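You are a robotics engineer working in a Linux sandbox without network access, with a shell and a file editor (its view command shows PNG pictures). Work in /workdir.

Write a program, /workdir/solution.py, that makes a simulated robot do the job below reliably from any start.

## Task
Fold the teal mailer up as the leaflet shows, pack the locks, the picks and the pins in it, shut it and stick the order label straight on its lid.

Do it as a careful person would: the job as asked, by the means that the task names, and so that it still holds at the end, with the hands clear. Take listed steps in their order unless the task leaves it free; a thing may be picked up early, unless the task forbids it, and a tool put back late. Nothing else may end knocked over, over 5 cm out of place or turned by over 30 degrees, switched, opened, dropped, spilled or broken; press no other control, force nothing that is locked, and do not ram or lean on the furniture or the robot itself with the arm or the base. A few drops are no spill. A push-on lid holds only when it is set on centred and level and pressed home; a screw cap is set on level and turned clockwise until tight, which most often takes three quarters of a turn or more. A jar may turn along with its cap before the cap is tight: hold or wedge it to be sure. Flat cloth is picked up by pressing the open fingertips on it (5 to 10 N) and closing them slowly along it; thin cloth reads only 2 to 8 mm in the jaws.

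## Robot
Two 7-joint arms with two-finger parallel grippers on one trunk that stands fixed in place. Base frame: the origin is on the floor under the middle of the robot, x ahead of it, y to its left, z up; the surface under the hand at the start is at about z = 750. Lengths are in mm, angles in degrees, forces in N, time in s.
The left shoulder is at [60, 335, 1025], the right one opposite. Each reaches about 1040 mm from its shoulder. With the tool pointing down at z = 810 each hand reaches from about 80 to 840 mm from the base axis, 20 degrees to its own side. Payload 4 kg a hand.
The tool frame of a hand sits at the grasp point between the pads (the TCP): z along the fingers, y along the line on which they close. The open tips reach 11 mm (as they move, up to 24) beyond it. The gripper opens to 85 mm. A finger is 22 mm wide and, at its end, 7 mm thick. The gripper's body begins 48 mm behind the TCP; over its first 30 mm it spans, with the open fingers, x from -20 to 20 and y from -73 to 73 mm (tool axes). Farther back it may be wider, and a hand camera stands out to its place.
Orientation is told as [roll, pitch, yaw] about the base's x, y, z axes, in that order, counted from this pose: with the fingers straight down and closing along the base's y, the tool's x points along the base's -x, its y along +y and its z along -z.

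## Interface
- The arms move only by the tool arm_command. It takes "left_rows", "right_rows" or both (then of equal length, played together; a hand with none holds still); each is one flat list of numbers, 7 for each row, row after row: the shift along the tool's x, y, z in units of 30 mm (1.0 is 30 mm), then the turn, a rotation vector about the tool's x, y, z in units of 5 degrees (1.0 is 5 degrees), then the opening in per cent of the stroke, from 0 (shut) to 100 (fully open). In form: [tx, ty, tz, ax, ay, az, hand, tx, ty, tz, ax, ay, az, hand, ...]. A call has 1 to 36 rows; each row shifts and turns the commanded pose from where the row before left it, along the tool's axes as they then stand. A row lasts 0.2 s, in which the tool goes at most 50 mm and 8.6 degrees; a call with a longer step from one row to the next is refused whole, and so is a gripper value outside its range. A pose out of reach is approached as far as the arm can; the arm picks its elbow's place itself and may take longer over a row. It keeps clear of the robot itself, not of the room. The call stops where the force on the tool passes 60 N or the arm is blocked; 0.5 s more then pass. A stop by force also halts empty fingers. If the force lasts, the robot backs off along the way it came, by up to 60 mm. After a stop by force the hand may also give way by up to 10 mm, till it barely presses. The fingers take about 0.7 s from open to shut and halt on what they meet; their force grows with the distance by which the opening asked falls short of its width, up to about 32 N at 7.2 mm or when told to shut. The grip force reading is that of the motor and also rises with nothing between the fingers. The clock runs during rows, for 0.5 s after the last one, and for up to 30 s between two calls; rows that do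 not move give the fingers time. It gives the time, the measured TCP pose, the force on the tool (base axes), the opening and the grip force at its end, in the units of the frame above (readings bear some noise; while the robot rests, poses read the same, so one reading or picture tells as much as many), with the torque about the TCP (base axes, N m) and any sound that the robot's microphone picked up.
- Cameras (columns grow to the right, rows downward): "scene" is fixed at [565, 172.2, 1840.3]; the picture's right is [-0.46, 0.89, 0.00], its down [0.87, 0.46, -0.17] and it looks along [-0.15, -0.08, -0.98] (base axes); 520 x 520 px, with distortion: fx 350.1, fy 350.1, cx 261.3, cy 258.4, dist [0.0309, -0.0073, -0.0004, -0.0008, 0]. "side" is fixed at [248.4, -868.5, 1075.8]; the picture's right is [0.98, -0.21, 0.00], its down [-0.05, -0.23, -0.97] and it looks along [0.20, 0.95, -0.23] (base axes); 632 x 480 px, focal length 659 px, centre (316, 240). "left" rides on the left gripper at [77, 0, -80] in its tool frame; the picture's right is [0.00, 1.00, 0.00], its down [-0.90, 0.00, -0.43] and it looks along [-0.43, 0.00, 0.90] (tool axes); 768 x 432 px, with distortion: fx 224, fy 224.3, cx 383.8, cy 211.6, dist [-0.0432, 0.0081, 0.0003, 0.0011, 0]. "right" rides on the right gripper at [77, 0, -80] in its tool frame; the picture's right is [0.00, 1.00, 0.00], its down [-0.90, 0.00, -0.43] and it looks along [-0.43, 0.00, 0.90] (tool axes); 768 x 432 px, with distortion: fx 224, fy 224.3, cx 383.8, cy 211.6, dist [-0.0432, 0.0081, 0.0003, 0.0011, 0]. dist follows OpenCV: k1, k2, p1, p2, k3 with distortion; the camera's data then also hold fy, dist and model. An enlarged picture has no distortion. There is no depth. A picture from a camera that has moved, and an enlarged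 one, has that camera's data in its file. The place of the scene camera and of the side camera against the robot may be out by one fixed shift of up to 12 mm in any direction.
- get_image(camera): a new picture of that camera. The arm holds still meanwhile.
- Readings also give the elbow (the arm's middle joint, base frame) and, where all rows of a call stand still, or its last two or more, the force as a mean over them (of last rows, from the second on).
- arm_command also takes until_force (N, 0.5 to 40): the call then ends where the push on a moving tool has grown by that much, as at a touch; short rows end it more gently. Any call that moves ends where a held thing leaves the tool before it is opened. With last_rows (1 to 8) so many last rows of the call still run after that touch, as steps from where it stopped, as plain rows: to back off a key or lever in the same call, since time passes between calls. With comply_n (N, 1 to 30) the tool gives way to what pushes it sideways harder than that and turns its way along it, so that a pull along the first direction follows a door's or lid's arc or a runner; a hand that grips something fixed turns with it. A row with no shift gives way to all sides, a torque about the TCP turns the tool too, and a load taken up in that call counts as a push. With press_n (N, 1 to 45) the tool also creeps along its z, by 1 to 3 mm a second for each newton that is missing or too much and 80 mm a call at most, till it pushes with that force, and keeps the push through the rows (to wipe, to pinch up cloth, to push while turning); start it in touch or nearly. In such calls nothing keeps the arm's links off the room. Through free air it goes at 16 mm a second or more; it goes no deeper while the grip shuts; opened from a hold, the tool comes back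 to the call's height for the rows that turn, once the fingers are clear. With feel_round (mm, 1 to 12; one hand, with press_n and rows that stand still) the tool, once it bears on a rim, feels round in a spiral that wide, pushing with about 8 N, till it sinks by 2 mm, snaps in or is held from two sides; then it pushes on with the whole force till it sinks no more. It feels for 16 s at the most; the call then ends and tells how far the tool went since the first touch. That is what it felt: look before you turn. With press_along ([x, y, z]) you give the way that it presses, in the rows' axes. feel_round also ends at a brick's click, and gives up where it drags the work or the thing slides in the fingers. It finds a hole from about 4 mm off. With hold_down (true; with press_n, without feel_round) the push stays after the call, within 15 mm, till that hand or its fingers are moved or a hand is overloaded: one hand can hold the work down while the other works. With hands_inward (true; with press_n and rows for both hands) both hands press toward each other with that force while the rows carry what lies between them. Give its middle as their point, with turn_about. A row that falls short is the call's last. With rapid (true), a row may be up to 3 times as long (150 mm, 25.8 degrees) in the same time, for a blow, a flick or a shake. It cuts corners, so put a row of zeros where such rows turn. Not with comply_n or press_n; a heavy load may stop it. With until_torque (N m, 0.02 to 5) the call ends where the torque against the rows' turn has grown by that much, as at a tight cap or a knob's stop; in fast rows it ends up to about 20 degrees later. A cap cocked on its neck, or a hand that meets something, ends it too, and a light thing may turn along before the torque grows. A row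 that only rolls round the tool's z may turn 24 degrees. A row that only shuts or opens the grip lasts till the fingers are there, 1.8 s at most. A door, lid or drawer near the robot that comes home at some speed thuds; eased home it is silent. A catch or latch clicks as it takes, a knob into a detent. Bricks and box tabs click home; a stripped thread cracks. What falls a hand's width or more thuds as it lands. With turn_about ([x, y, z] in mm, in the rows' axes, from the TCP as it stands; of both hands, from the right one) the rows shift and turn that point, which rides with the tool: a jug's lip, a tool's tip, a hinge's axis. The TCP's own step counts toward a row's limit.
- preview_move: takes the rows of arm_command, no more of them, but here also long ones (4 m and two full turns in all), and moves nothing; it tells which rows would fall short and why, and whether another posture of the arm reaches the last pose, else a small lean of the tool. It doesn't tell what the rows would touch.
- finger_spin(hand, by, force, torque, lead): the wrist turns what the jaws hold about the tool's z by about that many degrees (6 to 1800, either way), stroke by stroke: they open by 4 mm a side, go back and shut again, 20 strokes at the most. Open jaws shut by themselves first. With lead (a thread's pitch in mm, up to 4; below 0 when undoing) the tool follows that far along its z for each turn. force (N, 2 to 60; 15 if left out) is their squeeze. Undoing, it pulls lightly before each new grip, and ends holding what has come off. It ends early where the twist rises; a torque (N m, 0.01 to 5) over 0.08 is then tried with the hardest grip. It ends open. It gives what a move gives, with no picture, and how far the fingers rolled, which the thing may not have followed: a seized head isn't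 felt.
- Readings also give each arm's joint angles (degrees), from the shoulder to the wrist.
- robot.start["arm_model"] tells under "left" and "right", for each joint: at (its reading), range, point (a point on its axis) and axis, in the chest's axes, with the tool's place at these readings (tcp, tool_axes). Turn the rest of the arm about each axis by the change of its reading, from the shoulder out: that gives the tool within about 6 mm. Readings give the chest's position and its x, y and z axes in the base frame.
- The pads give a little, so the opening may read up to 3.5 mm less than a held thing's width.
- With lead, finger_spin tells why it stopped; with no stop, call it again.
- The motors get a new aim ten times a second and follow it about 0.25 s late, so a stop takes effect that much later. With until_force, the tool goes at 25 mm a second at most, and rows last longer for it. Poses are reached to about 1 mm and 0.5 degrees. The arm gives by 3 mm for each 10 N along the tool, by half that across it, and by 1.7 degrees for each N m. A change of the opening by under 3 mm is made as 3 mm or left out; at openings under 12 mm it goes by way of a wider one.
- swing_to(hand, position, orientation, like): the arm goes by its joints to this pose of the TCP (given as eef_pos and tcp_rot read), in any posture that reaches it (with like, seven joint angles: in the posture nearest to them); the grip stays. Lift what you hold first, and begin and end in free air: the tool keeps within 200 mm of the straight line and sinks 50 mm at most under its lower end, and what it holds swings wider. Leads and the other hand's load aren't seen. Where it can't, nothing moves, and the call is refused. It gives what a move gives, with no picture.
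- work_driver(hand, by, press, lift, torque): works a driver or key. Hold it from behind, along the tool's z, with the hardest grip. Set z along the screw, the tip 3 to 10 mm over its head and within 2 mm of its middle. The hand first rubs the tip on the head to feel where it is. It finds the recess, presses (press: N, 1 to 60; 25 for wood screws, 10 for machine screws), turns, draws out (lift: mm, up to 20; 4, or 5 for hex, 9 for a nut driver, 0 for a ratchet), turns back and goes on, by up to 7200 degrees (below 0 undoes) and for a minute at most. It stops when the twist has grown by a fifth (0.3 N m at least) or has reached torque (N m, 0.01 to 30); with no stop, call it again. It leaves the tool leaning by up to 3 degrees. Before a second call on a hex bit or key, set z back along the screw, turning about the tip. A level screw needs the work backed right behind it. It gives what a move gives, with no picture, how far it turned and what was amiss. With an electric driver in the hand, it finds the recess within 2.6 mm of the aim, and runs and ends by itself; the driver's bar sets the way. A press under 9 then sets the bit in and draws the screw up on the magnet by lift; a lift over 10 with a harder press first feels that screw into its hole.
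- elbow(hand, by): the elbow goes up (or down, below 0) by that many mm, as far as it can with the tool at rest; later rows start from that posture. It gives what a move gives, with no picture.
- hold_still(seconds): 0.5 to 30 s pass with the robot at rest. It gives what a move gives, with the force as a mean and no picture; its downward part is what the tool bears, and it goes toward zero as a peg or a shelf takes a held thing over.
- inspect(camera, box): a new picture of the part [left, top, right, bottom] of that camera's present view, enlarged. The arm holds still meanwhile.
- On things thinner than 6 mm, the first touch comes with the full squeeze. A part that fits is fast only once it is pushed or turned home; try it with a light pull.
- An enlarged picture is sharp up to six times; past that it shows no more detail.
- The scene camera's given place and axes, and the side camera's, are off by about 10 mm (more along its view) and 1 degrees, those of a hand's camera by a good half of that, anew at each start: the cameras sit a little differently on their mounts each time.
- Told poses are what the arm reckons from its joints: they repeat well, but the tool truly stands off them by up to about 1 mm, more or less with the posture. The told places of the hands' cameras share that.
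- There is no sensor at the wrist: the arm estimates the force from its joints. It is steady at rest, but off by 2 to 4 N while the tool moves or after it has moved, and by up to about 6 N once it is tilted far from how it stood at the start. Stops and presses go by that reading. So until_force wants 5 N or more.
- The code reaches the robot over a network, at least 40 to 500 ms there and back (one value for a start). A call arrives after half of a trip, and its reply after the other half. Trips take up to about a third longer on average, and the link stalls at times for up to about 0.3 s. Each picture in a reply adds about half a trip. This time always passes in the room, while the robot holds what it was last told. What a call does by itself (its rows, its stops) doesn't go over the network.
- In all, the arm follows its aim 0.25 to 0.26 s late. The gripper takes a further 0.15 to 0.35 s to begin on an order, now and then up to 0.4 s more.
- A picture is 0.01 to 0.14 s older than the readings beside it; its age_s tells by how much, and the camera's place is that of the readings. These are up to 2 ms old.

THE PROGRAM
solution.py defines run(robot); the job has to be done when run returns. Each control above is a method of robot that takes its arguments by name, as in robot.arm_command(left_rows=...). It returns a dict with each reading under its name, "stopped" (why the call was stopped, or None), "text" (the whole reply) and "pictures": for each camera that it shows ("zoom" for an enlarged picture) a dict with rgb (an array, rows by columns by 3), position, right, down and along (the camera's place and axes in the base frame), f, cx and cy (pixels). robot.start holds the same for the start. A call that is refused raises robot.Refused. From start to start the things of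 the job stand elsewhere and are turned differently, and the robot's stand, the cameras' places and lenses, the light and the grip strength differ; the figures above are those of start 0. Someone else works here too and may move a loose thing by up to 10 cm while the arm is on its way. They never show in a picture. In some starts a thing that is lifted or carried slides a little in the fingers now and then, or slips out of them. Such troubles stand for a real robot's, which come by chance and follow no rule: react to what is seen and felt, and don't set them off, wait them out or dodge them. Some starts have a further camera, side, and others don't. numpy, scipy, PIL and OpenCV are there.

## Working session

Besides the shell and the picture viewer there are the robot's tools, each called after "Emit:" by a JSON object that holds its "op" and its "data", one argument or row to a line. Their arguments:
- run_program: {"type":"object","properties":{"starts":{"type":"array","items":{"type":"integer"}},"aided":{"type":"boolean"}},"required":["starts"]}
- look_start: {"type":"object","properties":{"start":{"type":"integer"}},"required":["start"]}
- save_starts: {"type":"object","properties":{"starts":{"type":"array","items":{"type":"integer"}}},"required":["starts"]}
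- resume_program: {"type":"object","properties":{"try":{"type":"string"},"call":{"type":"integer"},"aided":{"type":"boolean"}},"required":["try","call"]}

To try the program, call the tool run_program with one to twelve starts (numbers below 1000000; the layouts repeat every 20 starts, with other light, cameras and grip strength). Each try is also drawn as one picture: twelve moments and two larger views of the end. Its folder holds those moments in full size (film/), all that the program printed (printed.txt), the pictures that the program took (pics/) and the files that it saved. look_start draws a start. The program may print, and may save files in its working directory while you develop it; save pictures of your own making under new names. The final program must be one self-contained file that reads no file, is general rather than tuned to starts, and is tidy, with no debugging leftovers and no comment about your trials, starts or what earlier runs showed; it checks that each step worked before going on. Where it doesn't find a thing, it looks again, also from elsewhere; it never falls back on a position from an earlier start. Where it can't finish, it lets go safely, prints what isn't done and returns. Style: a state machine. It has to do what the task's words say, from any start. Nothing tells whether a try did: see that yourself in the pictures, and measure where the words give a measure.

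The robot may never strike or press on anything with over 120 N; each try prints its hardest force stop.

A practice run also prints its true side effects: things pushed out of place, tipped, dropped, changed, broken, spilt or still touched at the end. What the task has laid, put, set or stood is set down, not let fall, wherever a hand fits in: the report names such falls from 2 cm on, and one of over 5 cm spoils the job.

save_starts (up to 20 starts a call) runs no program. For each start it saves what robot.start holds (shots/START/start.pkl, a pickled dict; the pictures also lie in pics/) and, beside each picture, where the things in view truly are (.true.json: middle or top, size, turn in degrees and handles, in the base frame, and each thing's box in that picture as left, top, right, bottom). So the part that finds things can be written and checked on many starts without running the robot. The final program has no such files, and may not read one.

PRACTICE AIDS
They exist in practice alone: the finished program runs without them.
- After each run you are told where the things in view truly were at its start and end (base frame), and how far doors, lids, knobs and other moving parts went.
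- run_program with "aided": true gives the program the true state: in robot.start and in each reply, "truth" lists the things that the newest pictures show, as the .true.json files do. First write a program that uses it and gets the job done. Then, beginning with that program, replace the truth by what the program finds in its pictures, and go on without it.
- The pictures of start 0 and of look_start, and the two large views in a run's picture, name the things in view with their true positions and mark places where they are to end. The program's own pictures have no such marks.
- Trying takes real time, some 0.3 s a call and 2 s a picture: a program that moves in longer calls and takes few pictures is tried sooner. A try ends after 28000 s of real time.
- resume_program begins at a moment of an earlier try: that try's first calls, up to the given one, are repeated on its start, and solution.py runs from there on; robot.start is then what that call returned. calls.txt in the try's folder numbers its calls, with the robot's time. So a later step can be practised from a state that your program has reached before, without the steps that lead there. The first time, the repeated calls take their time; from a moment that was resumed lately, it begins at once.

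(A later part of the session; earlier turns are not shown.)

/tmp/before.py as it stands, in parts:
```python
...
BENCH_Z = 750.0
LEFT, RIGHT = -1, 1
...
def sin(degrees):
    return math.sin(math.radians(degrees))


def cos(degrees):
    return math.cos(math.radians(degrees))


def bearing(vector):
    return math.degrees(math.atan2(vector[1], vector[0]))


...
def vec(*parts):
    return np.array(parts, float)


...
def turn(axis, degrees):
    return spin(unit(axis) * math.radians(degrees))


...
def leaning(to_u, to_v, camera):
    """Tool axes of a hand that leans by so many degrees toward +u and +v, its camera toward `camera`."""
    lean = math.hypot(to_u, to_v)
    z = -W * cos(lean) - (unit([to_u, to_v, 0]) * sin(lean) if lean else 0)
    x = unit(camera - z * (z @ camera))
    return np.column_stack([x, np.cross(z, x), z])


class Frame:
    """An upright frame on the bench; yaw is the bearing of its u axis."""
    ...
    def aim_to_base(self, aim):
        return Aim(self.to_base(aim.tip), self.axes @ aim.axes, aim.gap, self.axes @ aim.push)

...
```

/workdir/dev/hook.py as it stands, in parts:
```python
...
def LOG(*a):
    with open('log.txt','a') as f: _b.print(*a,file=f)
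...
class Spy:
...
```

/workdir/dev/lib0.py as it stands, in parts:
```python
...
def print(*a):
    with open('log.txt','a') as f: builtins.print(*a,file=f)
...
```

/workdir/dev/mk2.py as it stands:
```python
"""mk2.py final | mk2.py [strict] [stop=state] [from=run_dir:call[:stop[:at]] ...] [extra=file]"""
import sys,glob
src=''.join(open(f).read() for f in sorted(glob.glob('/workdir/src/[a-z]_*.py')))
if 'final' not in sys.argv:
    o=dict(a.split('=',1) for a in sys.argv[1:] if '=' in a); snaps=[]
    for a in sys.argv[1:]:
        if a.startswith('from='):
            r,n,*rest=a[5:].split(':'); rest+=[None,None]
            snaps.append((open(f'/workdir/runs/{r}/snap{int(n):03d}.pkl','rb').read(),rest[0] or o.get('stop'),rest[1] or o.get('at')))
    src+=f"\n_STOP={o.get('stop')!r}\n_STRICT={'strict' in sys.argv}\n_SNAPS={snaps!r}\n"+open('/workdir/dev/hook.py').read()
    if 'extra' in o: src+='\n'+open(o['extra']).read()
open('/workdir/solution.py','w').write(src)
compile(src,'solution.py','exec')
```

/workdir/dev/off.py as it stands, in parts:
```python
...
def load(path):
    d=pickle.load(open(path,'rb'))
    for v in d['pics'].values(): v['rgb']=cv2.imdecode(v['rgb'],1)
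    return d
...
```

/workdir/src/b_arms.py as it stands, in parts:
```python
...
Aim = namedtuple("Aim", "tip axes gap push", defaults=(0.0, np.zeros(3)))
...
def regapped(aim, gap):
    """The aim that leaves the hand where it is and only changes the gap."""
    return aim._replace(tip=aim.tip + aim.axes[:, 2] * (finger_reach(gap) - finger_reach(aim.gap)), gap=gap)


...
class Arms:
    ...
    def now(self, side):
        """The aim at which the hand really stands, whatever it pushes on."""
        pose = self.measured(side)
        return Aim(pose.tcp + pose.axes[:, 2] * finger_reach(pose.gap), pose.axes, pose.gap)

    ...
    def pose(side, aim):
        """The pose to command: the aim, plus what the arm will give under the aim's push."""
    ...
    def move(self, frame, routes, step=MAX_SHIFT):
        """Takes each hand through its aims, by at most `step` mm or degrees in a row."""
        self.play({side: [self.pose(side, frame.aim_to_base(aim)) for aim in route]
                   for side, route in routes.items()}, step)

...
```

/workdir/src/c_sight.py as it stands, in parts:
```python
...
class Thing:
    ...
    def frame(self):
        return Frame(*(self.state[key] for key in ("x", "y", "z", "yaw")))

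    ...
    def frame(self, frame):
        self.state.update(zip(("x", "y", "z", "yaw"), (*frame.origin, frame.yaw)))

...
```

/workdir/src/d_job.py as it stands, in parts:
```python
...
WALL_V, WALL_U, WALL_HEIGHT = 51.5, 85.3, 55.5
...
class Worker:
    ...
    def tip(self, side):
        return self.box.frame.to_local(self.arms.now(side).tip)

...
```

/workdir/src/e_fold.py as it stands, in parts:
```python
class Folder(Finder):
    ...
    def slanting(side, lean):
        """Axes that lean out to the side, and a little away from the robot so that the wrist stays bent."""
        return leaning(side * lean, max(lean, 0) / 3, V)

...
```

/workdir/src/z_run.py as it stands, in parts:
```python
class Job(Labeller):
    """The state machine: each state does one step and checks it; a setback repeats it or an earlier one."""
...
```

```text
truly, at the start (base frame, mm): teal mailer middle [387.0, 94.0, 751.0], turned -90.0 degrees; locks middle [470.0, 456.0, 767.0], turned -99.0 degrees; teal mailer inside top [391.0, 94.0, 753.0], turned -90.0 degrees; picks middle [333.0, 484.0, 767.0], turned -97.0 degrees; pins middle [401.0, 470.0, 767.0], turned -106.0 degrees; order label middle [396.0, -253.0, 825.0], turned -89.0 degrees; teal mailer right outer wall middle [387.0, -22.0, 751.0], turned to -0.0 degrees (shut 90.0, open 0.0); teal mailer front wall middle [308.0, 94.0, 751.0], turned to 0.0 degrees (shut 90.0, open 0.0); teal mailer right front ear middle [310.0, -13.0, 751.0], turned to -0.0 degrees (shut 90.0, open 0.0); teal mailer back wall middle [466.0, 94.0, 751.0], turned to -0.0 degrees (shut 90.0, open 0.0); teal mailer right wall top middle [387.0, -53.0, 751.0], turned to -0.0 degrees (shut 90.0, open 0.0); teal mailer right back ear middle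 [465.0, -13.0, 751.0], turned to 0.0 degrees (shut 90.0, open 0.0); teal mailer right inner wall middle [387.0, -83.0, 751.0], turned to -0.0 degrees (shut 90.0, open 0.0); teal mailer left outer wall middle [387.0, 210.0, 751.0], turned to -0.0 degrees (shut 90.0, open 0.0); teal mailer left front ear middle [309.0, 201.0, 751.0], turned to -0.0 degrees (shut 90.0, open 0.0); goods board middle [401.0, 470.0, 754.0], turned -102.0 degrees
truly, at the end (base frame, mm): teal mailer middle [413.0, 118.0, 751.0], turned -89.0 degrees; locks middle [410.0, 168.0, 761.0], turned -179.0 degrees; teal mailer inside top [417.0, 118.0, 753.0], turned -89.0 degrees; picks middle [407.0, 77.0, 761.0], turned -179.0 degrees; pins middle [408.0, 124.0, 761.0], turned -179.0 degrees; order label middle [415.0, 98.0, 806.0], turned -88.0 degrees; teal mailer left wall top middle [411.0, 203.0, 806.0], turned to 94.2 degrees (shut 90.0, open 0.0); teal mailer right wall top middle [414.0, 33.0, 806.0], turned to 92.2 degrees (shut 90.0, open 0.0); teal mailer right front ear middle [385.0, 32.0, 778.0], turned to 89.4 degrees (shut 90.0, open 0.0); teal mailer left front ear middle [382.0, 203.0, 778.0], turned to 89.4 degrees (shut 90.0, open 0.0); teal mailer left outer wall middle [411.0, 206.0, 779.0], turned to 89.5 degrees (shut 90.0, open 0.0); teal mailer right outer wall middle [414.0, 29.0, 779.0], turned to 89.5 degrees (shut 90.0, open 0.0); teal mailer left lid wing middle [412.0, 194.0, 784.0], turned to 92.2 degrees (shut 90.0, open 0.0); teal mailer left inner wall middle [411.0, 199.0, 779.0], turned to 85.0 degrees (shut 90.0, open 0.0); teal mailer right inner wall middle [414.0, 37.0, 780.0], turned to 87.0 degrees (shut 90.0, open 0.0); teal mailer right lid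 wing middle [415.0, 46.0, 785.0], turned to 103.3 degrees (shut 90.0, open 0.0)
truly, parts that move: teal mailer right outer wall turns from 90 (shut) to 0 (open) degrees: -0 at the start, -0 to 90 on the way, 89.5 at the end; teal mailer front wall turns from 90 (shut) to 0 (open) degrees: 0 at the start, 0 to 154 on the way, 89.3 at the end; teal mailer right front ear turns from 90 (shut) to 0 (open) degrees: -0 at the start, -55.6 to 151.6 on the way, 89.4 at the end; teal mailer back wall turns from 90 (shut) to 0 (open) degrees: -0 at the start, -0 to 134.9 on the way, 91.2 at the end; teal mailer right wall top turns from 90 (shut) to 0 (open) degrees: -0 at the start, -0.6 to 95.1 on the way, 92.2 at the end; teal mailer right back ear turns from 90 (shut) to 0 (open) degrees: 0 at the start, -0.9 to 153.7 on the way, 89.4 at the end; teal mailer right inner wall turns from 90 (shut) to 0 (open) degrees: -0 at the start, -0 to 108.3 on the way, 87 at the end; teal mailer left outer wall turns from 90 (shut) to 0 (open) degrees: -0 at the start, -0 to 90.1 on the way, 89.5 at the end
Setback in 'roll the left side': stopped in row 6 (left hand): the force on the tool passed its limit at 60 N (the readings are from after the stop); the commanded pose is now the measured one
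The mailer is folded, packed, shut and labelled.

start 2021: the program ran to its end; ended at 890 s after 350 calls; force stops 0; side effects: none; picture: runs/100_start2021/film.png
truly, at the start (base frame, mm): teal mailer middle [371.0, -109.0, 751.0], turned -66.0 degrees; locks middle [349.0, 187.0, 767.0], turned 176.0 degrees; teal mailer inside top [375.0, -107.0, 753.0], turned -66.0 degrees; picks middle [366.0, 326.0, 767.0], turned 178.0 degrees; pins middle [358.0, 256.0, 767.0], turned 169.0 degrees; order label middle [390.0, -450.0, 825.0], turned -90.0 degrees; teal mailer right back ear middle [486.0, -175.0, 751.0], turned to 0.0 degrees (shut 90.0, open 0.0); teal mailer right inner wall middle [443.0, -270.0, 751.0], turned to -0.0 degrees (shut 90.0, open 0.0); teal mailer right wall top middle [431.0, -243.0, 751.0], turned to -0.0 degrees (shut 90.0, open 0.0); label cassette middle [620.0, 220.0, 774.0], turned -90.0 degrees; teal mailer right outer wall middle [419.0, -215.0, 751.0], turned to -0.0 degrees (shut 90.0, open 0.0); teal mailer right lid wing middle [554.0, -133.0, 751.0], turned to 0.0 degrees (shut 90.0, open 0.0); pencil middle [640.0, 147.0, 753.0], turned -90.0 degrees; teal mailer right front ear middle [344.0, -238.0, 751.0], turned to -0.0 degrees (shut 90.0, open 0.0); pencil middle [640.0, 123.0, 753.0], turned -90.0 degrees; teal mailer left lid wing middle [475.0, 44.0, 751.0], turned to 0.0 degrees (shut 90.0, open 0.0)
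truly, at the end (base frame, mm): teal mailer middle [415.0, -79.0, 751.0], turned -91.0 degrees; locks middle [413.0, -30.0, 761.0], turned 0.0 degrees; teal mailer inside top [419.0, -79.0, 753.0], turned -91.0 degrees; picks middle [413.0, -119.0, 761.0], turned 0.0 degrees; pins middle [416.0, -75.0, 761.0], turned -1.0 degrees; order label middle [415.0, -99.0, 806.0], turned -90.0 degrees; teal mailer right wall top middle [414.0, -164.0, 806.0], turned to 92.4 degrees (shut 90.0, open 0.0); teal mailer left wall top middle [416.0, 6.0, 806.0], turned to 94.1 degrees (shut 90.0, open 0.0); teal mailer left front ear middle [387.0, 6.0, 778.0], turned to 89.4 degrees (shut 90.0, open 0.0); teal mailer right front ear middle [384.0, -164.0, 778.0], turned to 89.4 degrees (shut 90.0, open 0.0); teal mailer left outer wall middle [416.0, 9.0, 779.0], turned to 89.5 degrees (shut 90.0, open 0.0); teal mailer right outer wall middle [414.0, -168.0, 779.0], turned to 89.5 degrees (shut 90.0, open 0.0); teal mailer left lid wing middle [417.0, -2.0, 784.0], turned to 91.0 degrees (shut 90.0, open 0.0); teal mailer right inner wall middle [414.0, -160.0, 780.0], turned to 86.9 degrees (shut 90.0, open 0.0); teal mailer left inner wall middle [416.0, 2.0, 779.0], turned to 85.1 degrees (shut 90.0, open 0.0); teal mailer right lid wing middle [415.0, -152.0, 785.0], turned to 103.3 degrees (shut 90.0, open 0.0)
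truly, parts that move: teal mailer right back ear turns from 90 (shut) to 0 (open) degrees: 0 at the start, -1.3 to 152.8 on the way, 89.4 at the end; teal mailer right inner wall turns from 90 (shut) to 0 (open) degrees: -0 at the start, -0 to 107.9 on the way, 86.9 at the end; teal mailer right wall top turns from 90 (shut) to 0 (open) degrees: -0 at the start, -0.8 to 95 on the way, 92.4 at the end; teal mailer right outer wall turns from 90 (shut) to 0 (open) degrees: -0 at the start, -0 to 90.5 on the way, 89.5 at the end; teal mailer right lid wing turns from 90 (shut) to 0 (open) degrees: 0 at the start, -0.2 to 172 on the way, 103.3 at the end; teal mailer right front ear turns from 90 (shut) to 0 (open) degrees: -0 at the start, -57.8 to 151 on the way, 89.4 at the end; teal mailer left lid wing turns from 90 (shut) to 0 (open) degrees: 0 at the start, -0.4 to 172 on the way, 91 at the end; teal mailer left back ear turns from 90 (shut) to 0 (open) degrees: 0 at the start, -3.2 to 152.5 on the way, 89.5 at the end
Setback in 'pack the locks': stopped in row 24 (left hand): the held thing left the tool; the commanded pose is now the measured one
The mailer is folded, packed, shut and labelled.

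start 2024: the program ran to its end; ended at 825 s after 341 calls; force stops 0; side effects: none; picture: runs/100_start2024/film.png
truly, at the start (base frame, mm): teal mailer middle [489.0, 36.0, 751.0], turned -99.0 degrees; locks middle [543.0, 450.0, 767.0], turned -12.0 degrees; teal mailer inside top [493.0, 36.0, 753.0], turned -99.0 degrees; picks middle [507.0, 315.0, 767.0], turned -10.0 degrees; pins middle [525.0, 383.0, 767.0], turned -19.0 degrees; order label middle [478.0, -306.0, 825.0], turned -90.0 degrees; parcel middle [692.0, 570.0, 785.0], turned -90.0 degrees; goods board middle [525.0, 383.0, 754.0], turned -15.0 degrees; teal mailer right front ear middle [396.0, -58.0, 751.0], turned to -0.0 degrees (shut 90.0, open 0.0); teal mailer right outer wall middle [471.0, -78.0, 751.0], turned to -0.0 degrees (shut 90.0, open 0.0); teal mailer right wall top middle [467.0, -109.0, 751.0], turned to -0.0 degrees (shut 90.0, open 0.0); teal mailer front wall middle [412.0, 48.0, 751.0], turned to 0.0 degrees (shut 90.0, open 0.0); teal mailer right inner wall middle [462.0, -138.0, 751.0], turned to -0.0 degrees (shut 90.0, open 0.0); label cassette middle [720.0, 370.0, 774.0], turned -90.0 degrees; postal scale tare key middle [794.0, 502.0, 776.0], slid to -0.0 (shut 0.0, open 3.0); teal mailer right back ear middle [549.0, -82.0, 751.0], turned to 0.0 degrees (shut 90.0, open 0.0)
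truly, at the end (base frame, mm): teal mailer middle [418.0, 70.0, 751.0], turned -97.0 degrees; locks middle [425.0, 117.0, 761.0], turned 172.0 degrees; teal mailer inside top [422.0, 70.0, 753.0], turned -97.0 degrees; picks middle [409.0, 31.0, 761.0], turned 173.0 degrees; pins middle [418.0, 75.0, 761.0], turned 173.0 degrees; order label middle [421.0, 50.0, 806.0], turned -94.0 degrees; teal mailer right wall top middle [408.0, -15.0, 806.0], turned to 92.2 degrees (shut 90.0, open 0.0); teal mailer left wall top middle [428.0, 155.0, 806.0], turned to 94.4 degrees (shut 90.0, open 0.0); teal mailer right outer wall middle [408.0, -18.0, 779.0], turned to 89.5 degrees (shut 90.0, open 0.0); teal mailer left front ear middle [399.0, 158.0, 778.0], turned to 89.4 degrees (shut 90.0, open 0.0); teal mailer right front ear middle [379.0, -11.0, 778.0], turned to 89.4 degrees (shut 90.0, open 0.0); teal mailer right inner wall middle [408.0, -11.0, 780.0], turned to 87.1 degrees (shut 90.0, open 0.0); teal mailer right lid wing middle [410.0, -2.0, 785.0], turned to 103.3 degrees (shut 90.0, open 0.0); teal mailer left outer wall middle [429.0, 158.0, 779.0], turned to 89.5 degrees (shut 90.0, open 0.0); teal mailer right back ear middle [436.0, -18.0, 777.0], turned to 89.4 degrees (shut 90.0, open 0.0); teal mailer left lid wing middle [428.0, 146.0, 784.0], turned to 91.1 degrees (shut 90.0, open 0.0)
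truly, parts that move: teal mailer right front ear turns from 90 (shut) to 0 (open) degrees: -0 at the start, -50.5 to 152 on the way, 89.4 at the end; teal mailer right outer wall turns from 90 (shut) to 0 (open) degrees: -0 at the start, -0 to 90.4 on the way, 89.5 at the end; teal mailer right wall top turns from 90 (shut) to 0 (open) degrees: -0 at the start, -0.6 to 94.8 on the way, 92.2 at the end; teal mailer front wall turns from 90 (shut) to 0 (open) degrees: 0 at the start, -0.1 to 152.5 on the way, 89.3 at the end; teal mailer right inner wall turns from 90 (shut) to 0 (open) degrees: -0 at the start, -0 to 101.5 on the way, 87.1 at the end; postal scale tare key slides from 0 (shut) to 3 (open) mm: -0 at the start, -0 to -0 on the way, -0 at the end; teal mailer right back ear turns from 90 (shut) to 0 (open) degrees: 0 at the start, -0.6 to 153.3 on the way, 89.4 at the end; teal mailer left wall top turns from 90 (shut) to 0 (open) degrees: -0 at the start, -3.5 to 98.4 on the way, 94.4 at the end
The mailer is folded, packed, shut and labelled.

start 2028: the program ran to its end; ended at 875 s after 371 calls; force stops 0; side effects: none; picture: runs/100_start2028/film.png
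truly, at the start (base frame, mm): teal mailer middle [350.0, 48.0, 751.0], turned -76.0 degrees; locks middle [464.0, 429.0, 767.0], turned -106.0 degrees; teal mailer inside top [354.0, 49.0, 753.0], turned -76.0 degrees; picks middle [331.0, 474.0, 767.0], turned -104.0 degrees; pins middle [397.0, 452.0, 767.0], turned -113.0 degrees; order label middle [383.0, -260.0, 825.0], turned -90.0 degrees; goods board middle [397.0, 452.0, 754.0], turned -109.0 degrees; teal mailer right outer wall middle [379.0, -64.0, 751.0], turned to -0.0 degrees (shut 90.0, open 0.0); label cassette middle [620.0, 420.0, 774.0], turned -90.0 degrees; teal mailer right back ear middle [452.0, -37.0, 751.0], turned to 0.0 degrees (shut 90.0, open 0.0); teal mailer back wall middle [427.0, 68.0, 751.0], turned to -0.0 degrees (shut 90.0, open 0.0); teal mailer right wall top middle [386.0, -94.0, 751.0], turned to -0.0 degrees (shut 90.0, open 0.0); teal mailer right front ear middle [301.0, -75.0, 751.0], turned to -0.0 degrees (shut 90.0, open 0.0); teal mailer front wall middle [274.0, 28.0, 751.0], turned to -0.0 degrees (shut 90.0, open 0.0); teal mailer right inner wall middle [394.0, -123.0, 751.0], turned to -0.0 degrees (shut 90.0, open 0.0); parcel middle [592.0, 620.0, 785.0], turned -90.0 degrees
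truly, at the end (base frame, mm): teal mailer middle [413.0, 115.0, 751.0], turned -91.0 degrees; locks middle [412.0, 163.0, 761.0], turned 179.0 degrees; teal mailer inside top [417.0, 115.0, 753.0], turned -91.0 degrees; picks middle [407.0, 74.0, 761.0], turned 178.0 degrees; pins middle [413.0, 119.0, 761.0], turned 179.0 degrees; order label middle [414.0, 95.0, 806.0], turned -90.0 degrees; teal mailer left wall top middle [415.0, 200.0, 806.0], turned to 94.3 degrees (shut 90.0, open 0.0); teal mailer right wall top middle [411.0, 30.0, 806.0], turned to 92.1 degrees (shut 90.0, open 0.0); teal mailer left front ear middle [386.0, 201.0, 778.0], turned to 89.4 degrees (shut 90.0, open 0.0); teal mailer left outer wall middle [415.0, 204.0, 779.0], turned to 89.5 degrees (shut 90.0, open 0.0); teal mailer right front ear middle [382.0, 31.0, 778.0], turned to 89.4 degrees (shut 90.0, open 0.0); teal mailer right outer wall middle [411.0, 27.0, 779.0], turned to 89.5 degrees (shut 90.0, open 0.0); teal mailer left lid wing middle [416.0, 192.0, 784.0], turned to 91.1 degrees (shut 90.0, open 0.0); teal mailer left inner wall middle [415.0, 197.0, 779.0], turned to 84.9 degrees (shut 90.0, open 0.0); teal mailer right inner wall middle [412.0, 34.0, 780.0], turned to 87.2 degrees (shut 90.0, open 0.0); teal mailer right lid wing middle [413.0, 43.0, 785.0], turned to 103.3 degrees (shut 90.0, open 0.0)
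truly, parts that move: teal mailer right outer wall turns from 90 (shut) to 0 (open) degrees: -0 at the start, -0 to 90 on the way, 89.5 at the end; teal mailer right back ear turns from 90 (shut) to 0 (open) degrees: 0 at the start, -1.3 to 153.4 on the way, 89.4 at the end; teal mailer back wall turns from 90 (shut) to 0 (open) degrees: -0 at the start, -0 to 136.4 on the way, 91.2 at the end; teal mailer right wall top turns from 90 (shut) to 0 (open) degrees: -0 at the start, -0 to 94.9 on the way, 92.1 at the end; teal mailer right front ear turns from 90 (shut) to 0 (open) degrees: -0 at the start, -49.8 to 151.7 on the way, 89.4 at the end; teal mailer front wall turns from 90 (shut) to 0 (open) degrees: -0 at the start, -0 to 152.3 on the way, 89.3 at the end; teal mailer right inner wall turns from 90 (shut) to 0 (open) degrees: -0 at the start, -6.9 to 109.5 on the way, 87.2 at the end; teal mailer right lid wing turns from 90 (shut) to 0 (open) degrees: 0 at the start, -1.4 to 172 on the way, 103.3 at the end
Setback in 'pack the locks': the fingers meet something beside the locks
The mailer is folded, packed, shut and labelled.
```

```bash
cd /workdir; cmp solution.py bak/solution_100.py && echo same; ls runs/100_start2019 runs/100_start2019/film; ls runs/100_start2019/pics | wc -l; cat runs/100_start2019/printed.txt; head -5 runs/100_start2019/calls.txt; grep -n -i "stop" runs/100_start20*/calls.txt | head -20
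```

```text
same
runs/100_start2019:
calls.txt
film
film.png
pics
printed.txt
solution.py

runs/100_start2019/film:
00_0s.png
01_24s.png
02_65s.png
03_93s.png
04_142s.png
05_182s.png
06_267s.png
07_334s.png
08_472s.png
09_596s.png
10_777s.png
11_842s.png
146
Setback in 'roll the left side': stopped in row 6 (left hand): the force on the tool passed its limit at 60 N (the readings are from after the stop); the commanded pose is now the measured one
The mailer is folded, packed, shut and labelled.
1 4.6 s arm_command
2 7.2 s arm_command
3 7.2 s get_image
4 7.3 s get_image
5 10.7 s arm_command
```

View /workdir/runs/100_start2016/film.png

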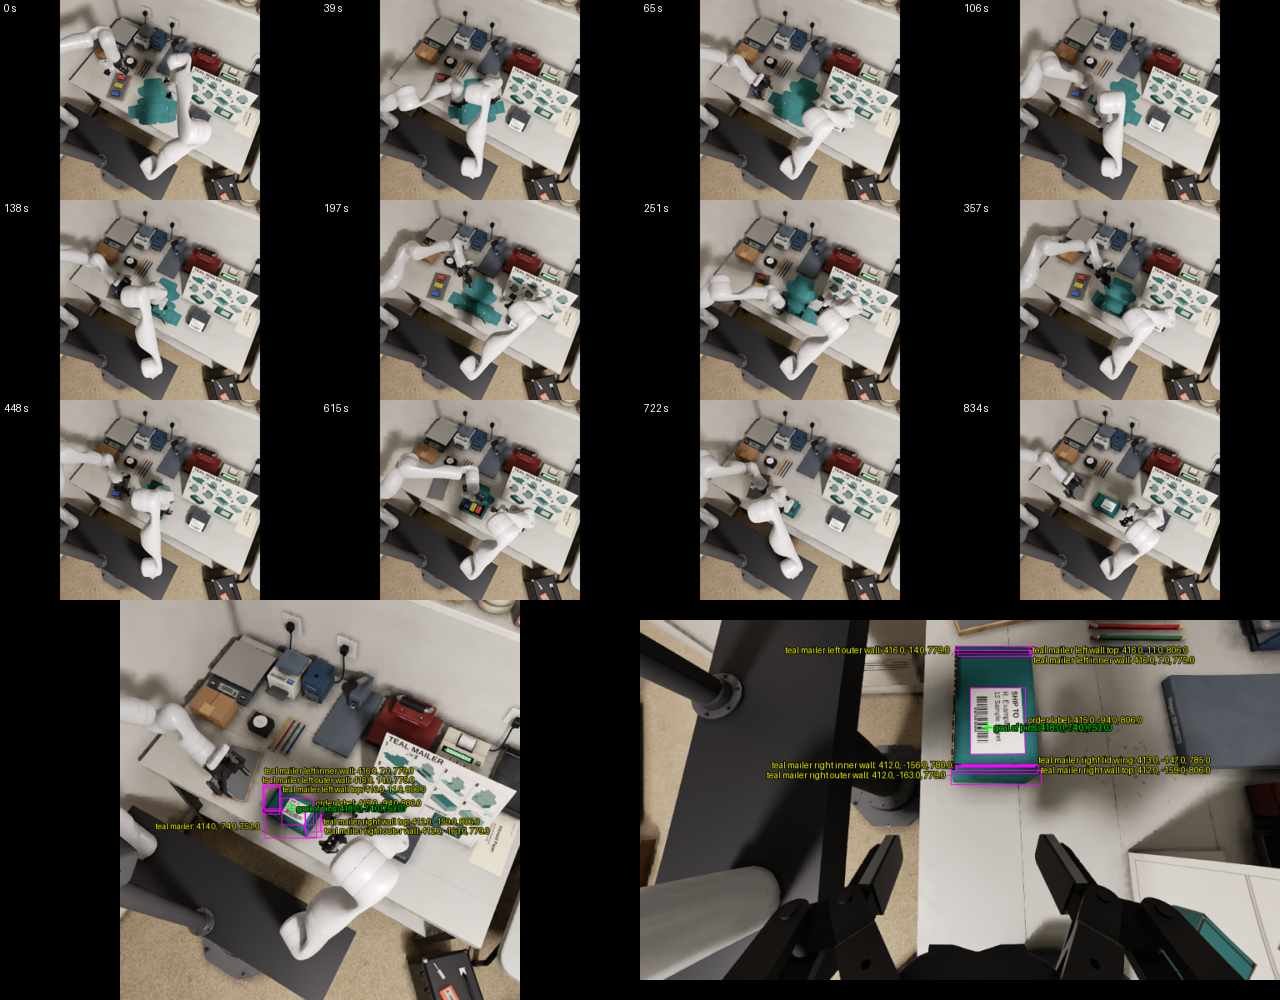

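```bash
cd /workdir; for s in 2019 2020; do echo "--- $s"; awk '{printf "%s:%s:%s ", $1,$2,substr($4,1,3)} NR%12==0{print ""}' runs/100_start$s/calls.txt | sed -n 14,20p; done; echo; cut -c1-220 runs/095_start1008/log.txt; echo; cut -c1-220 runs/094_start1008/log.txt | head -30;  cut -c1-220 runs/093_start1000/log.txt | tail -30
```

```text
--- 2019
157:371.4:arm 158:375.4:arm 159:377.3:arm 160:379.7:arm 161:381.0:arm 162:384.4:arm 163:385.8:elb 164:386.8:arm 165:388.7:arm 166:391.1:arm 167:393.2:arm 168:397.3:arm 
169:397.4:get 170:401.8:arm 171:404.0:arm 172:408.9:arm 173:411.5:hol 174:414.0:arm 175:415.6:arm 176:416.7:arm 177:422.8:arm 178:424.4:arm 179:426.1:arm 180:427.5:arm 
181:430.0:arm 182:432.0:arm 183:432.9:arm 184:436.1:arm 185:437.6:elb 186:442.0:arm 187:442.7:arm 188:442.8:get 189:442.9:get 190:448.4:arm 191:449.6:arm 192:451.6:arm 
193:453.1:arm 194:453.2:get 195:457.4:arm 196:459.5:arm 197:464.5:arm 198:467.1:hol 199:469.6:arm 200:471.2:arm 201:472.1:arm 202:477.7:arm 203:479.0:arm 204:480.8:arm 
205:482.1:arm 206:484.5:arm 207:486.5:arm 208:488.0:hol 209:489.6:arm 210:491.6:arm 211:495.9:arm 212:496.0:get 213:496.1:get 214:501.2:arm 215:502.4:arm 216:504.3:arm 
217:505.9:arm 218:505.9:get 219:510.1:arm 220:511.8:elb 221:514.0:arm 222:519.0:arm 223:521.6:hol 224:524.2:arm 225:525.7:arm 226:526.7:arm 227:532.2:arm 228:533.6:arm 
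229:535.4:arm 230:536.7:arm 231:538.9:arm 232:540.6:arm 233:541.6:arm 234:543.7:arm 235:548.1:arm 236:548.2:get 237:548.3:get 238:553.4:arm 239:553.5:get 240:556.0:arm 
--- 2020
157:396.0:arm 158:397.2:arm 159:403.4:arm 160:405.0:arm 161:406.9:arm 162:408.4:arm 163:410.7:arm 164:412.7:arm 165:413.8:arm 166:416.9:arm 167:418.9:elb 168:423.3:arm 
169:423.5:get 170:423.7:get 171:429.3:arm 172:430.5:arm 173:432.6:arm 174:434.2:arm 175:434.4:get 176:438.8:arm 177:441.1:arm 178:446.1:arm 179:448.9:hol 180:451.6:arm 
181:453.3:arm 182:454.3:arm 183:460.0:arm 184:461.5:arm 185:463.3:arm 186:465.0:arm 187:467.5:arm 188:469.7:arm 189:471.4:hol 190:473.0:arm 191:475.3:arm 192:479.8:arm 
193:479.9:get 194:480.2:get 195:485.4:arm 196:486.7:arm 197:488.7:arm 198:490.4:arm 199:490.5:get 200:494.9:arm 201:496.8:elb 202:499.1:arm 203:504.2:arm 204:506.8:hol 
205:509.5:arm 206:511.1:arm 207:512.2:arm 208:517.9:arm 209:519.6:arm 210:521.6:arm 211:523.1:arm 212:525.6:arm 213:527.4:arm 214:528.5:arm 215:530.6:arm 216:535.0:arm 
217:535.2:get 218:535.5:get 219:540.9:arm 220:541.7:arm 221:541.9:get 222:546.7:arm 223:546.9:get 224:548.6:arm 225:548.8:get 226:550.9:arm 227:552.5:arm 228:553.8:arm 
229:556.8:arm 230:559.5:arm 231:561.8:arm 232:563.5:arm 233:563.6:get 234:569.7:arm 235:569.8:get 236:574.6:arm 237:574.7:get 238:576.5:arm 239:576.7:get 240:578.8:arm 

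pose reset -1
  SEEN mailer 0.79 0.3s err(1.4,-1.6;-0.0) Ltop=17/7 Linner=13/22 Rtop=90/95 Rinner=90/84
truth {'Linner': 22.1, 'Ltop': 7.3, 'Rtop': 95.0, 'Lwing': -0.5, 'Rwing': 1.2, 'Louter': 40.4, 'Lfront_ear': 86.1, 'Rfront_ear': 89.4, 'Router': 89.5, 'Rinner': 84.3}
== roll the left side #192 t=450 try 0 real=0
#193 pinch r[86 -13 87] swr=13 | Linner=22 Ltop=7
#194 pinch r[86 -12 28] | 
#195 pinch r[86 -13 27] F(-1 1 7) op9.5 | 
#196 observe l[-166 -33 150] | 
  SEEN mailer 0.83 0.3s err(1.2,0.8;-0.4) lid=-32/-28? Ltop=17/7 Linner=13/22 Rtop=90/95
#198 iron_side l[-190 -12 56] | 
#199 iron_side l[-97 -11 69] | Linner=27 Louter=83
#200 iron_side l[-85 -12 57] F(-1 -2 30) | Linner=10 Ltop=95
#202 iron_side l[-149 -11 121] | Linner=22 Ltop=54
#203 roll_side l[-196 -11 111] | 
#204 roll_side l[-185 -11 61] | Louter=47
#205 roll_side l[-81 -11 15] op18.0/9N | Lback_ear=89 Linner=88 Louter=89 Ltop=80
#206 lock_side l[-85 -11 16] op9.2/22N | Linner=109 Ltop=72
#207 lock_side l[-85 -12 4] F(3 -1 9) op9.5/7N | Linner=96 Ltop=84 !heard: click
#208 lock_side l[-85 -11 5] | 
#209 lock_side l[-85 -11 66] | 
#210 lock_side l[-85 -12 57] F(1 -3 30) | Linner=84 Ltop=95
#211 lock_side l[-85 -11 90] | 
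#212 let_go r[86 -11 88] | 
#213 observe l[-166 -32 150] r[164 -47 150] swr=-6 | 
  SEEN mailer 0.71 0.7s err(1.1,-2.1;0.0) Lfront_ear=84/89 Lback_ear=83/89? Ltop=90/95 Linner=90/84 Rinner=90/86
== pack the locks #215 t=503 try 0 real=126
time 502.6 real=126

pose reset -1
  SEEN mailer 0.80 0.3s err(1.3,-1.6;-0.0) Ltop=17/7 Linner=13/22 Rtop=90/95 Rinner=90/84
truth {'Linner': 22.1, 'Ltop': 7.3, 'Rtop': 95.0, 'Lwing': -0.5, 'Rwing': 1.2, 'Louter': 40.4, 'Lfront_ear': 86.1, 'Rfront_ear': 89.4, 'Router': 89.5, 'Rinner': 84.3}
== roll the left side #192 t=450 try 0 real=1052
#193 pinch r[86 -12 88] swr=13 | Linner=22 Ltop=7
#194 _move r[86 -12 27] | 
#195 _move r[85 -12 28] F(-1 1 9) op9.5 | 
#196 observe l[-166 -34 150] | 
  SEEN mailer 0.84 0.3s err(0.9,0.5;-0.3) lid=-32/-28? Ltop=17/7 Linner=14/22 Rtop=90/95 Rinner=90/86
#198 iron_side l[-190 -12 55] | 
#199 _move l[-97 -11 69] | Linner=26 Louter=82
#200 _move l[-89 -11 69] | Lback_ear=89 Louter=89
#201 _move l[-85 -12 66] F(-1 -2 6) | Lfront_ear=90 Linner=33 Ltop=15
#202 _move l[-83 -12 64] F(1 -2 18) | Linner=40 Ltop=28
#203 _move l[-83 -12 58] F(1 -2 18) | Linner=14 Louter=84 Ltop=94
#204 _move l[-85 -12 59] F(-2 -2 5) | Linner=21 Louter=80 Ltop=82 !stopped in row 2 (left hand): the force on the tool passed its limit at 60 N (the readings are from after the stop); the commanded pose is now the measur
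SETBACK stopped in row 2 (left hand): the force on the tool passed its limit at 60 N (the readings are from after the stop); the commanded pose is now the measured one
time 472.9 real=1099
  SEEN mailer 0.74 0.4s err(1.6,-0.8;-0.7) Louter=36/41 Ltop=18/6 Linner=15/24 Rtop=90/95 Rinner=90/84
truth {'Linner': 23.7, 'Ltop': 5.8, 'Rtop': 95.0, 'Rwing': 1.1, 'Lwing': -0.4, 'Rfront_ear': 89.4, 'Router': 89.5, 'Lfront_ear': 86.5, 'Louter': 40.7, 'Rinner': 84.3}
== roll the left side #166 t=418 try 0 real=969
#167 pinch r[85 -12 88] | Linner=24 Ltop=6 box(2,-1,2;-1)
#168 _move r[85 -12 28] | 
#169 _move r[85 -12 28] F(0 -0 9) op9.6 | box(0,-2,2;0)
#170 observe l[-165 -37 151] | 
  SEEN mailer 0.66 0.4s err(0.3,0.4;0.4) lid=-34/-28? Ltop=18/6 Linner=14/24 Rtop=90/95 Rinner=90/86
#172 iron_side l[-191 -11 55] | 
#173 _move l[-97 -11 68] | Linner=30 Louter=82
#174 _move l[-89 -11 69] | Louter=89
#175 _move l[-85 -11 66] F(-3 1 6) | Lfront_ear=90 Linner=41 Ltop=13
#176 _move l[-83 -11 64] F(-1 1 18) | Linner=49 Ltop=26
#177 _move l[-84 -11 58] F(-1 1 17) | Linner=25 Louter=86 Ltop=92
#178 _move l[-84 -11 56] F(-1 2 18) | Linner=4 Louter=83 Ltop=97
#179 _move l[-84 -11 57] | Linner=29 Louter=80 Ltop=80 !stopped in row 2 (left hand): the force on the tool passed its limit at 60 N (the readings are from after the stop); the commanded pose is now the measured one
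SETBACK stopped in row 2 (left hand): the force on the tool passed its limit at 60 N (the readings are from after the stop); the commanded pose is now the measured one
time 441.9 real=1022
```

```bash
cd /workdir; cat dev/x_steps.py; ls runs/100_start2019/pics | sed -n 60,100p | tr '\n' ' '
```

```text
_mv=Job.move
def _move(self,routes,step=MAX_SHIFT):
    if step==3 and _sys._getframe(1).f_code.co_name=='iron_side':
        for side,route in routes.items():
            for aim in route: _mv(self,{side:[aim]},step)
    else: _mv(self,routes,step)
Job.move=_move
141_right.png 155_left.json 155_left.png 164_left.json 164_left.png 179_left.json 179_left.png 188_right.json 188_right.png 206_right.json 206_right.png 226_left.json 226_left.png 227_right.json 227_right.png 233_left.json 233_left.png 252_left.json 252_left.png 253_right.json 253_right.png 259_left.json 259_left.png 278_left.json 278_left.png 279_right.json 279_right.png 281_left.json 281_left.png 283_left.json 283_left.png 285_left.json 285_left.png 294_left.json 294_left.png 297_left.json 297_left.png 299_left.json 299_left.png 301_left.json 301_left.png 
```

```bash
cd /workdir; cat runs/088_start1000/printed.txt runs/088_start1008/printed.txt | cut -c1-140; cat runs/095_start1008/joints.txt; python3 - <<'E'
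import pickle,glob
f=sorted(glob.glob('shots/*/start.pkl'))[0]
s=pickle.load(open(f,'rb')); print(s['arm_model']['left']['range'])
E
for s in 1000 1008; do echo "--- $s"; awk '{printf "%s:%s:%s ", $1,$2,substr($4,1,3)} NR%12==0{print ""}' runs/088_start$s/calls.txt | sed -n 14,19p; done
```

```text
Setback in 'roll the left side': stopped in row 16 (left hand): the force on the tool passed its limit at 60 N (the readings are from after 
The mailer is folded, packed, shut and labelled.
Setback in 'roll the left side': stopped in row 6 (left hand): the force on the tool passed its limit at 60 N (the readings are from after t
The mailer is folded, packed, shut and labelled.
193 pinch arm [-16, 14, 2, 136, -44, 52, 143] [68, 29, 28, 109, -18, 46, -28]
194 pinch arm [-16, 14, 2, 136, -44, 52, 143] [65, 36, 25, 112, -24, 37, -23]
195 pinch arm [-16, 14, 2, 136, -44, 52, 143] [65, 36, 25, 113, -24, 36, -23]
196 observe arm [-16, 14, 3, 136, -44, 53, 143] [65, 36, 25, 113, -24, 36, -23]
198 iron_side arm [-1, 28, 15, 131, -43, 46, 52] [65, 36, 25, 113, -24, 36, -23]
199 iron_side arm [14, 26, 11, 130, -49, 42, 39] [65, 36, 25, 113, -24, 36, -23]
200 iron_side arm [66, 29, 35, 122, -16, 39, -23] [65, 36, 25, 113, -24, 36, -23]
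202 iron_side arm [30, 14, 30, 129, -31, 48, 20] [65, 36, 25, 113, -24, 36, -23]
203 roll_side arm [1, 24, 24, 126, -40, 60, 52] [65, 36, 25, 112, -24, 36, -23]
204 roll_side arm [0, 31, 20, 129, -47, 53, 60] [65, 36, 25, 112, -24, 36, -23]
205 roll_side arm [55, 32, 29, 129, -36, 26, 0] [65, 36, 24, 113, -24, 36, -23]
206 lock_side arm [56, 31, 29, 130, -35, 26, 0] [65, 36, 24, 112, -24, 36, -23]
207 lock_side arm [54, 33, 27, 130, -37, 24, 2] [65, 36, 24, 112, -24, 36, -23]
208 lock_side arm [53, 33, 27, 130, -37, 24, 2] [65, 36, 24, 113, -24, 36, -23]
209 lock_side arm [63, 25, 38, 127, -27, 36, -7] [65, 36, 24, 113, -24, 36, -23]
210 lock_side arm [61, 26, 37, 128, -28, 34, -6] [65, 36, 24, 112, -24, 36, -23]
211 lock_side arm [65, 21, 41, 125, -22, 40, -11] [65, 36, 24, 112, -24, 36, -23]
212 let_go arm [65, 22, 41, 125, -22, 40, -11] [68, 29, 28, 109, -19, 46, -27]
213 observe arm [-3, 14, 19, 137, -46, 56, 148] [-8, 14, -22, 137, -57, 36, 127]
[[-175.0, 175.0], [-126.0, 126.0], [-175.0, 175.0], [2.0, 145.0], [-175.0, 175.0], [-117.0, 117.0], [-175.0, 175.0]]
--- 1000
157:400.1:arm 158:401.9:arm 159:404.2:arm 160:406.6:arm 161:408.7:arm 162:409.8:arm 163:412.8:arm 164:417.3:arm 165:417.4:get 166:417.7:get 167:423.1:arm 168:424.4:arm 
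169:426.4:arm 170:428.1:arm 171:428.2:get 172:432.5:arm 173:434.7:arm 174:439.0:arm 175:440.8:hol 176:442.4:arm 177:444.5:arm 178:449.2:arm 179:449.3:get 180:449.6:get 
181:454.7:arm 182:456.0:arm 183:458.0:arm 184:459.7:arm 185:459.8:get 186:464.1:arm 187:466.3:arm 188:470.3:arm 189:473.0:hol 190:475.6:arm 191:477.3:arm 192:478.1:arm 
193:479.2:arm 194:484.9:arm 195:486.2:arm 196:488.1:arm 197:489.7:arm 198:492.2:arm 199:494.1:arm 200:495.1:arm 201:497.4:arm 202:499.2:elb 203:503.8:arm 204:503.9:get 
205:504.2:get 206:509.4:arm 207:509.6:get 208:514.3:arm 209:514.7:get 210:516.4:arm 211:516.6:get 212:518.6:arm 213:520.2:arm 214:521.7:arm 215:525.0:arm 216:527.6:arm 
217:529.8:arm 218:531.9:arm 219:532.1:get 220:538.1:arm 221:538.3:get 222:542.9:arm 223:543.7:arm 224:543.9:get 225:545.6:arm 226:545.8:get 227:547.8:arm 228:549.5:arm 
--- 1008
157:383.7:arm 158:386.1:arm 159:387.3:arm 160:390.7:arm 161:392.8:elb 162:393.9:arm 163:395.9:arm 164:398.3:arm 165:399.9:arm 166:404.1:arm 167:404.2:get 168:408.5:arm 
169:411.5:arm 170:415.3:arm 171:417.9:hol 172:420.6:arm 173:423.0:arm 174:424.0:arm 175:429.6:arm 176:431.7:arm 177:434.0:arm 178:435.6:arm 179:438.0:arm 180:439.8:arm 
181:440.9:arm 182:444.7:arm 183:449.1:arm 184:449.9:arm 185:450.1:get 186:450.2:get 187:455.7:arm 188:456.9:arm 189:458.9:arm 190:460.6:arm 191:460.6:get 192:465.0:arm 
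193:467.4:arm 194:471.3:arm 195:473.9:hol 196:476.5:arm 197:478.1:arm 198:479.1:arm 199:484.8:arm 200:486.2:arm 201:487.8:arm 202:489.4:arm 203:491.8:arm 204:493.9:arm 
205:495.5:hol 206:497.1:arm 207:499.5:arm 208:503.9:arm 209:504.0:get 210:504.1:get 211:509.2:arm 212:510.4:arm 213:512.4:arm 214:514.0:arm 215:514.1:get 216:518.2:arm 
217:521.3:arm 218:525.2:arm 219:527.8:hol 220:530.4:arm 221:532.0:arm 222:533.2:arm 223:538.8:arm 224:540.0:arm 225:541.6:arm 226:543.2:arm 227:545.6:arm 228:547.5:arm 
```

```bash
cd /workdir; cat > dev/x_press.py <<'E'
# resume just before the left roll: rebuild the frame from the hand, roll, lock with a chosen top press
MODE='orig'
def run(robot):
    spy=Spy(robot,0); job=Job(spy); spy.job=job; self=job; side=LEFT
    def jaws(lean, gap, u, w):
        return Aim(vec(side * (u - gap / 2 * cos(lean)), -12, w + gap / 2 * sin(lean)), self.slanting(side, lean), gap)
    a=jaws(30,45,205,50); now=job.arms.now(side)
    M=now.axes@a.axes.T; yaw=bearing(M[:,0]); o=now.tip-turn(W,yaw)@a.tip
    job.box.frame=Frame(o[0],o[1],BENCH_Z,yaw); LOG('frame',o,yaw)
    job.arms.poses[side]=job.arms.pose(side,job.box.frame.aim_to_base(a))
    spy.get_image(camera='left'); spy.get_image(camera='right')
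    def astride(w, gap, force=0):
        return Aim(vec(side * WALL_U, -12, w), leaning(0, 0, V), gap, -force * W)
    try:
        self.move({side: [jaws(*key) for key in (
            (30, 45, 150, 48), (30, 45, 120, 47), (30, 45, 92, 46), (20, 42, 91, 40), (10, 40, 91, 34),
            (0, 38, 91, 28), (0, 32, 91, 14), (0, 23, 92, 14), (0, 15, 91, 15))]}, 9)
        self.move({side: [astride(15, 15), regapped(astride(15, 15), 7.5)]})
        self.move({side: [astride(9, 7.5, 20)]}, 3)
        low = astride(self.tip(side)[2], 7.5)
        self.move({side: [low, regapped(low, 38)]})
        self.move({side: [astride(80, 38), regapped(astride(80, 38), 0), astride(66, 0)]})
        PRESS(self,side,astride)
        LOG(job.arms.reply['text'])
    except Setback as e:
        LOG('SETBACK',e); LOG(job.arms.reply['text'])
    spy.get_image(camera='left'); spy.get_image(camera='right')
def PRESS(self,side,astride):
    self.move({side: [astride(58, 0, 30)]}, 4)
E
python3 dev/mk2.py extra=dev/x_press.py
```

```text
(no output)
```

Emit:
{"op": "resume_program", "data": {
  "try": "100_start2020",
  "call": 182,
  "aided": true
}}

```text
start 2020: the program ran to its end; ended at 471 s after 10 calls; force stops 0; side effects: order box right side is still touched; order box right inner is still touched; order box left roll is still touched; picture: runs/101_start2020/film.png
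truly, at the start (base frame, mm): teal mailer middle [387.0, 94.0, 751.0], turned -90.0 degrees; locks middle [470.0, 456.0, 767.0], turned -99.0 degrees; teal mailer inside top [391.0, 94.0, 753.0], turned -90.0 degrees; picks middle [333.0, 484.0, 767.0], turned -97.0 degrees; pins middle [401.0, 470.0, 767.0], turned -106.0 degrees; order label middle [396.0, -253.0, 825.0], turned -89.0 degrees; teal mailer right outer wall middle [387.0, -22.0, 751.0], turned to -0.0 degrees (shut 90.0, open 0.0); teal mailer front wall middle [308.0, 94.0, 751.0], turned to 0.0 degrees (shut 90.0, open 0.0); teal mailer right front ear middle [310.0, -13.0, 751.0], turned to -0.0 degrees (shut 90.0, open 0.0); teal mailer back wall middle [466.0, 94.0, 751.0], turned to -0.0 degrees (shut 90.0, open 0.0); teal mailer right wall top middle [387.0, -53.0, 751.0], turned to -0.0 degrees (shut 90.0, open 0.0); teal mailer right back ear middle [465.0, -13.0, 751.0], turned to 0.0 degrees (shut 90.0, open 0.0); teal mailer right inner wall middle [387.0, -83.0, 751.0], turned to -0.0 degrees (shut 90.0, open 0.0); teal mailer left outer wall middle [387.0, 210.0, 751.0], turned to -0.0 degrees (shut 90.0, open 0.0); teal mailer left front ear middle [309.0, 201.0, 751.0], turned to -0.0 degrees (shut 90.0, open 0.0); goods board middle [401.0, 470.0, 754.0], turned -102.0 degrees
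truly, at the end (base frame, mm): teal mailer middle [379.0, 72.0, 751.0], turned -88.0 degrees; locks middle [470.0, 456.0, 767.0], turned -99.0 degrees; teal mailer inside top [383.0, 72.0, 753.0], turned -88.0 degrees; picks middle [333.0, 484.0, 767.0], turned -97.0 degrees; pins middle [401.0, 470.0, 767.0], turned -106.0 degrees; order label middle [396.0, -253.0, 825.0], turned -89.0 degrees; teal mailer right wall top middle [382.0, -13.0, 806.0], turned to 94.9 degrees (shut 90.0, open 0.0); teal mailer right outer wall middle [382.0, -17.0, 779.0], turned to 89.6 degrees (shut 90.0, open 0.0); teal mailer right inner wall middle [381.0, -10.0, 779.0], turned to 85.6 degrees (shut 90.0, open 0.0); teal mailer left wall top middle [377.0, 157.0, 806.0], turned to 94.9 degrees (shut 90.0, open 0.0); teal mailer right front ear middle [352.0, -14.0, 778.0], turned to 89.4 degrees (shut 90.0, open 0.0); teal mailer right back ear middle [411.0, -13.0, 778.0], turned to 89.4 degrees (shut 90.0, open 0.0); teal mailer left inner wall middle [377.0, 153.0, 779.0], turned to 84.3 degrees (shut 90.0, open 0.0); teal mailer left outer wall middle [377.0, 160.0, 779.0], turned to 89.5 degrees (shut 90.0, open 0.0); teal mailer left front ear middle [347.0, 156.0, 778.0], turned to 89.4 degrees (shut 90.0, open 0.0); teal mailer left back ear middle [406.0, 158.0, 778.0], turned to 89.4 degrees (shut 90.0, open 0.0)
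truly, parts that move: teal mailer right outer wall turns from 90 (shut) to 0 (open) degrees: -0 at the start, -0 to 89.9 on the way, 89.6 at the end; teal mailer front wall turns from 90 (shut) to 0 (open) degrees: 0 at the start, 0 to 154 on the way, 88.7 at the end; teal mailer right front ear turns from 90 (shut) to 0 (open) degrees: -0 at the start, -55.6 to 151.6 on the way, 89.4 at the end; teal mailer back wall turns from 90 (shut) to 0 (open) degrees: -0 at the start, -0 to 134.9 on the way, 88 at the end; teal mailer right wall top turns from 90 (shut) to 0 (open) degrees: -0 at the start, -0.6 to 95.1 on the way, 94.9 at the end; teal mailer right back ear turns from 90 (shut) to 0 (open) degrees: 0 at the start, -0.9 to 153.7 on the way, 89.4 at the end; teal mailer right inner wall turns from 90 (shut) to 0 (open) degrees: -0 at the start, -0 to 108.3 on the way, 85.6 at the end; teal mailer left outer wall turns from 90 (shut) to 0 (open) degrees: -0 at the start, -0 to 90 on the way, 89.5 at the end
```

```bash
cd /workdir; cp bak/solution_100.py solution.py; cut -c1-220 runs/101_start2020/log.txt; cat runs/101_start2020/joints.txt
```

```text
frame [379.6  71.5 750.1] -88.62902105136635
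#1  look | box(0,-1,1;0)
#3  l[-83 -11 15] F(7 1 -0) op15.6/4N swl=-19 | Lback_ear=89 Lfront_ear=89 Linner=97 Louter=89 Ltop=74
#4  l[-86 -11 15] op9.2/12N | Linner=110 Ltop=70
#5  l[-86 -11 8] F(0 4 21) op9.2/14N | Linner=98 Ltop=83 !heard: click
#6  l[-86 -11 9] | 
#7  l[-86 -11 66] | 
#8 PRESS l[-85 -12 57] F(5 -0 30) | Linner=84 Ltop=95
time_s: 470.1
left_eef_pos: [365.9, 156.3, 831.2]
left_tcp_rot: [0.1, 0.0, -178.6]
left_wrist_force: [-0.2, -4.7, 29.6]
left_wrist_torque: [0.12, 0.29, 0.2]
left_opening: 0.0
left_finger_force: 24.0
left_joint angles: [60.5, 30.0, 42.7, 122.7, -32.8, 39.0, 3.4]
left_elbow: [172.0, 146.9, 1387.1]
right_eef_pos: [372.4, -13.8, 800.9]
right_tcp_rot: [-0.1, 0.0, -178.5]
right_wrist_force: [-1.1, 2.6, 5.6]
right_wrist_torque: [-0.25, -0.45, -0.02]
right_opening: 9.6
right_finger_force: 33.8
right_joint angles: [53.0, 37.3, 11.6, 105.9, -11.6, 38.0, -32.9]
right_elbow: [217.9, -128.9, 1358.9]
left joints allow a turn about the tool's z of: [280.0, -220.0]
chest position: [-0.5, -0.2, 1024.8]
chest axes: [[1.0, 0.0, 0.0005], [0.0, 1.0, 0.0002], [-0.0005, -0.0002, 1.0]]
3  arm [55, 35, 36, 125, -40, 32, 10] [53, 37, 12, 106, -12, 38, -33]
4  arm [56, 35, 36, 125, -40, 32, 9] [53, 37, 12, 106, -12, 38, -33]
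5  arm [54, 36, 35, 125, -41, 31, 10] [53, 37, 12, 106, -12, 38, -33]
6  arm [55, 36, 35, 125, -41, 31, 10] [53, 37, 12, 106, -12, 38, -33]
7  arm [62, 29, 44, 122, -31, 41, 2] [53, 37, 12, 106, -12, 38, -33]
8 PRESS arm [60, 30, 43, 123, -33, 39, 3] [53, 37, 12, 106, -12, 38, -33]
```

```bash
cd /workdir; cat dev/x_press.py > dev/x_press2.py; cat >> dev/x_press2.py <<'E'
def PRESS(self,side,astride):
    for step in (4,2):
        for force in (30,30,30,34,38,42,46,50):
            try:
                self.move({side: [astride(58, 0, force)]}, step)
                LOG('ok',step,force)
            except Setback as e:
                LOG('STOP',step,force,str(e)[:30])
                self.move({side: [astride(66, 0)]})
                break
            self.move({side: [astride(66, 0)]})
E
python3 dev/mk2.py extra=dev/x_press2.py
```

```text
(no output)
```

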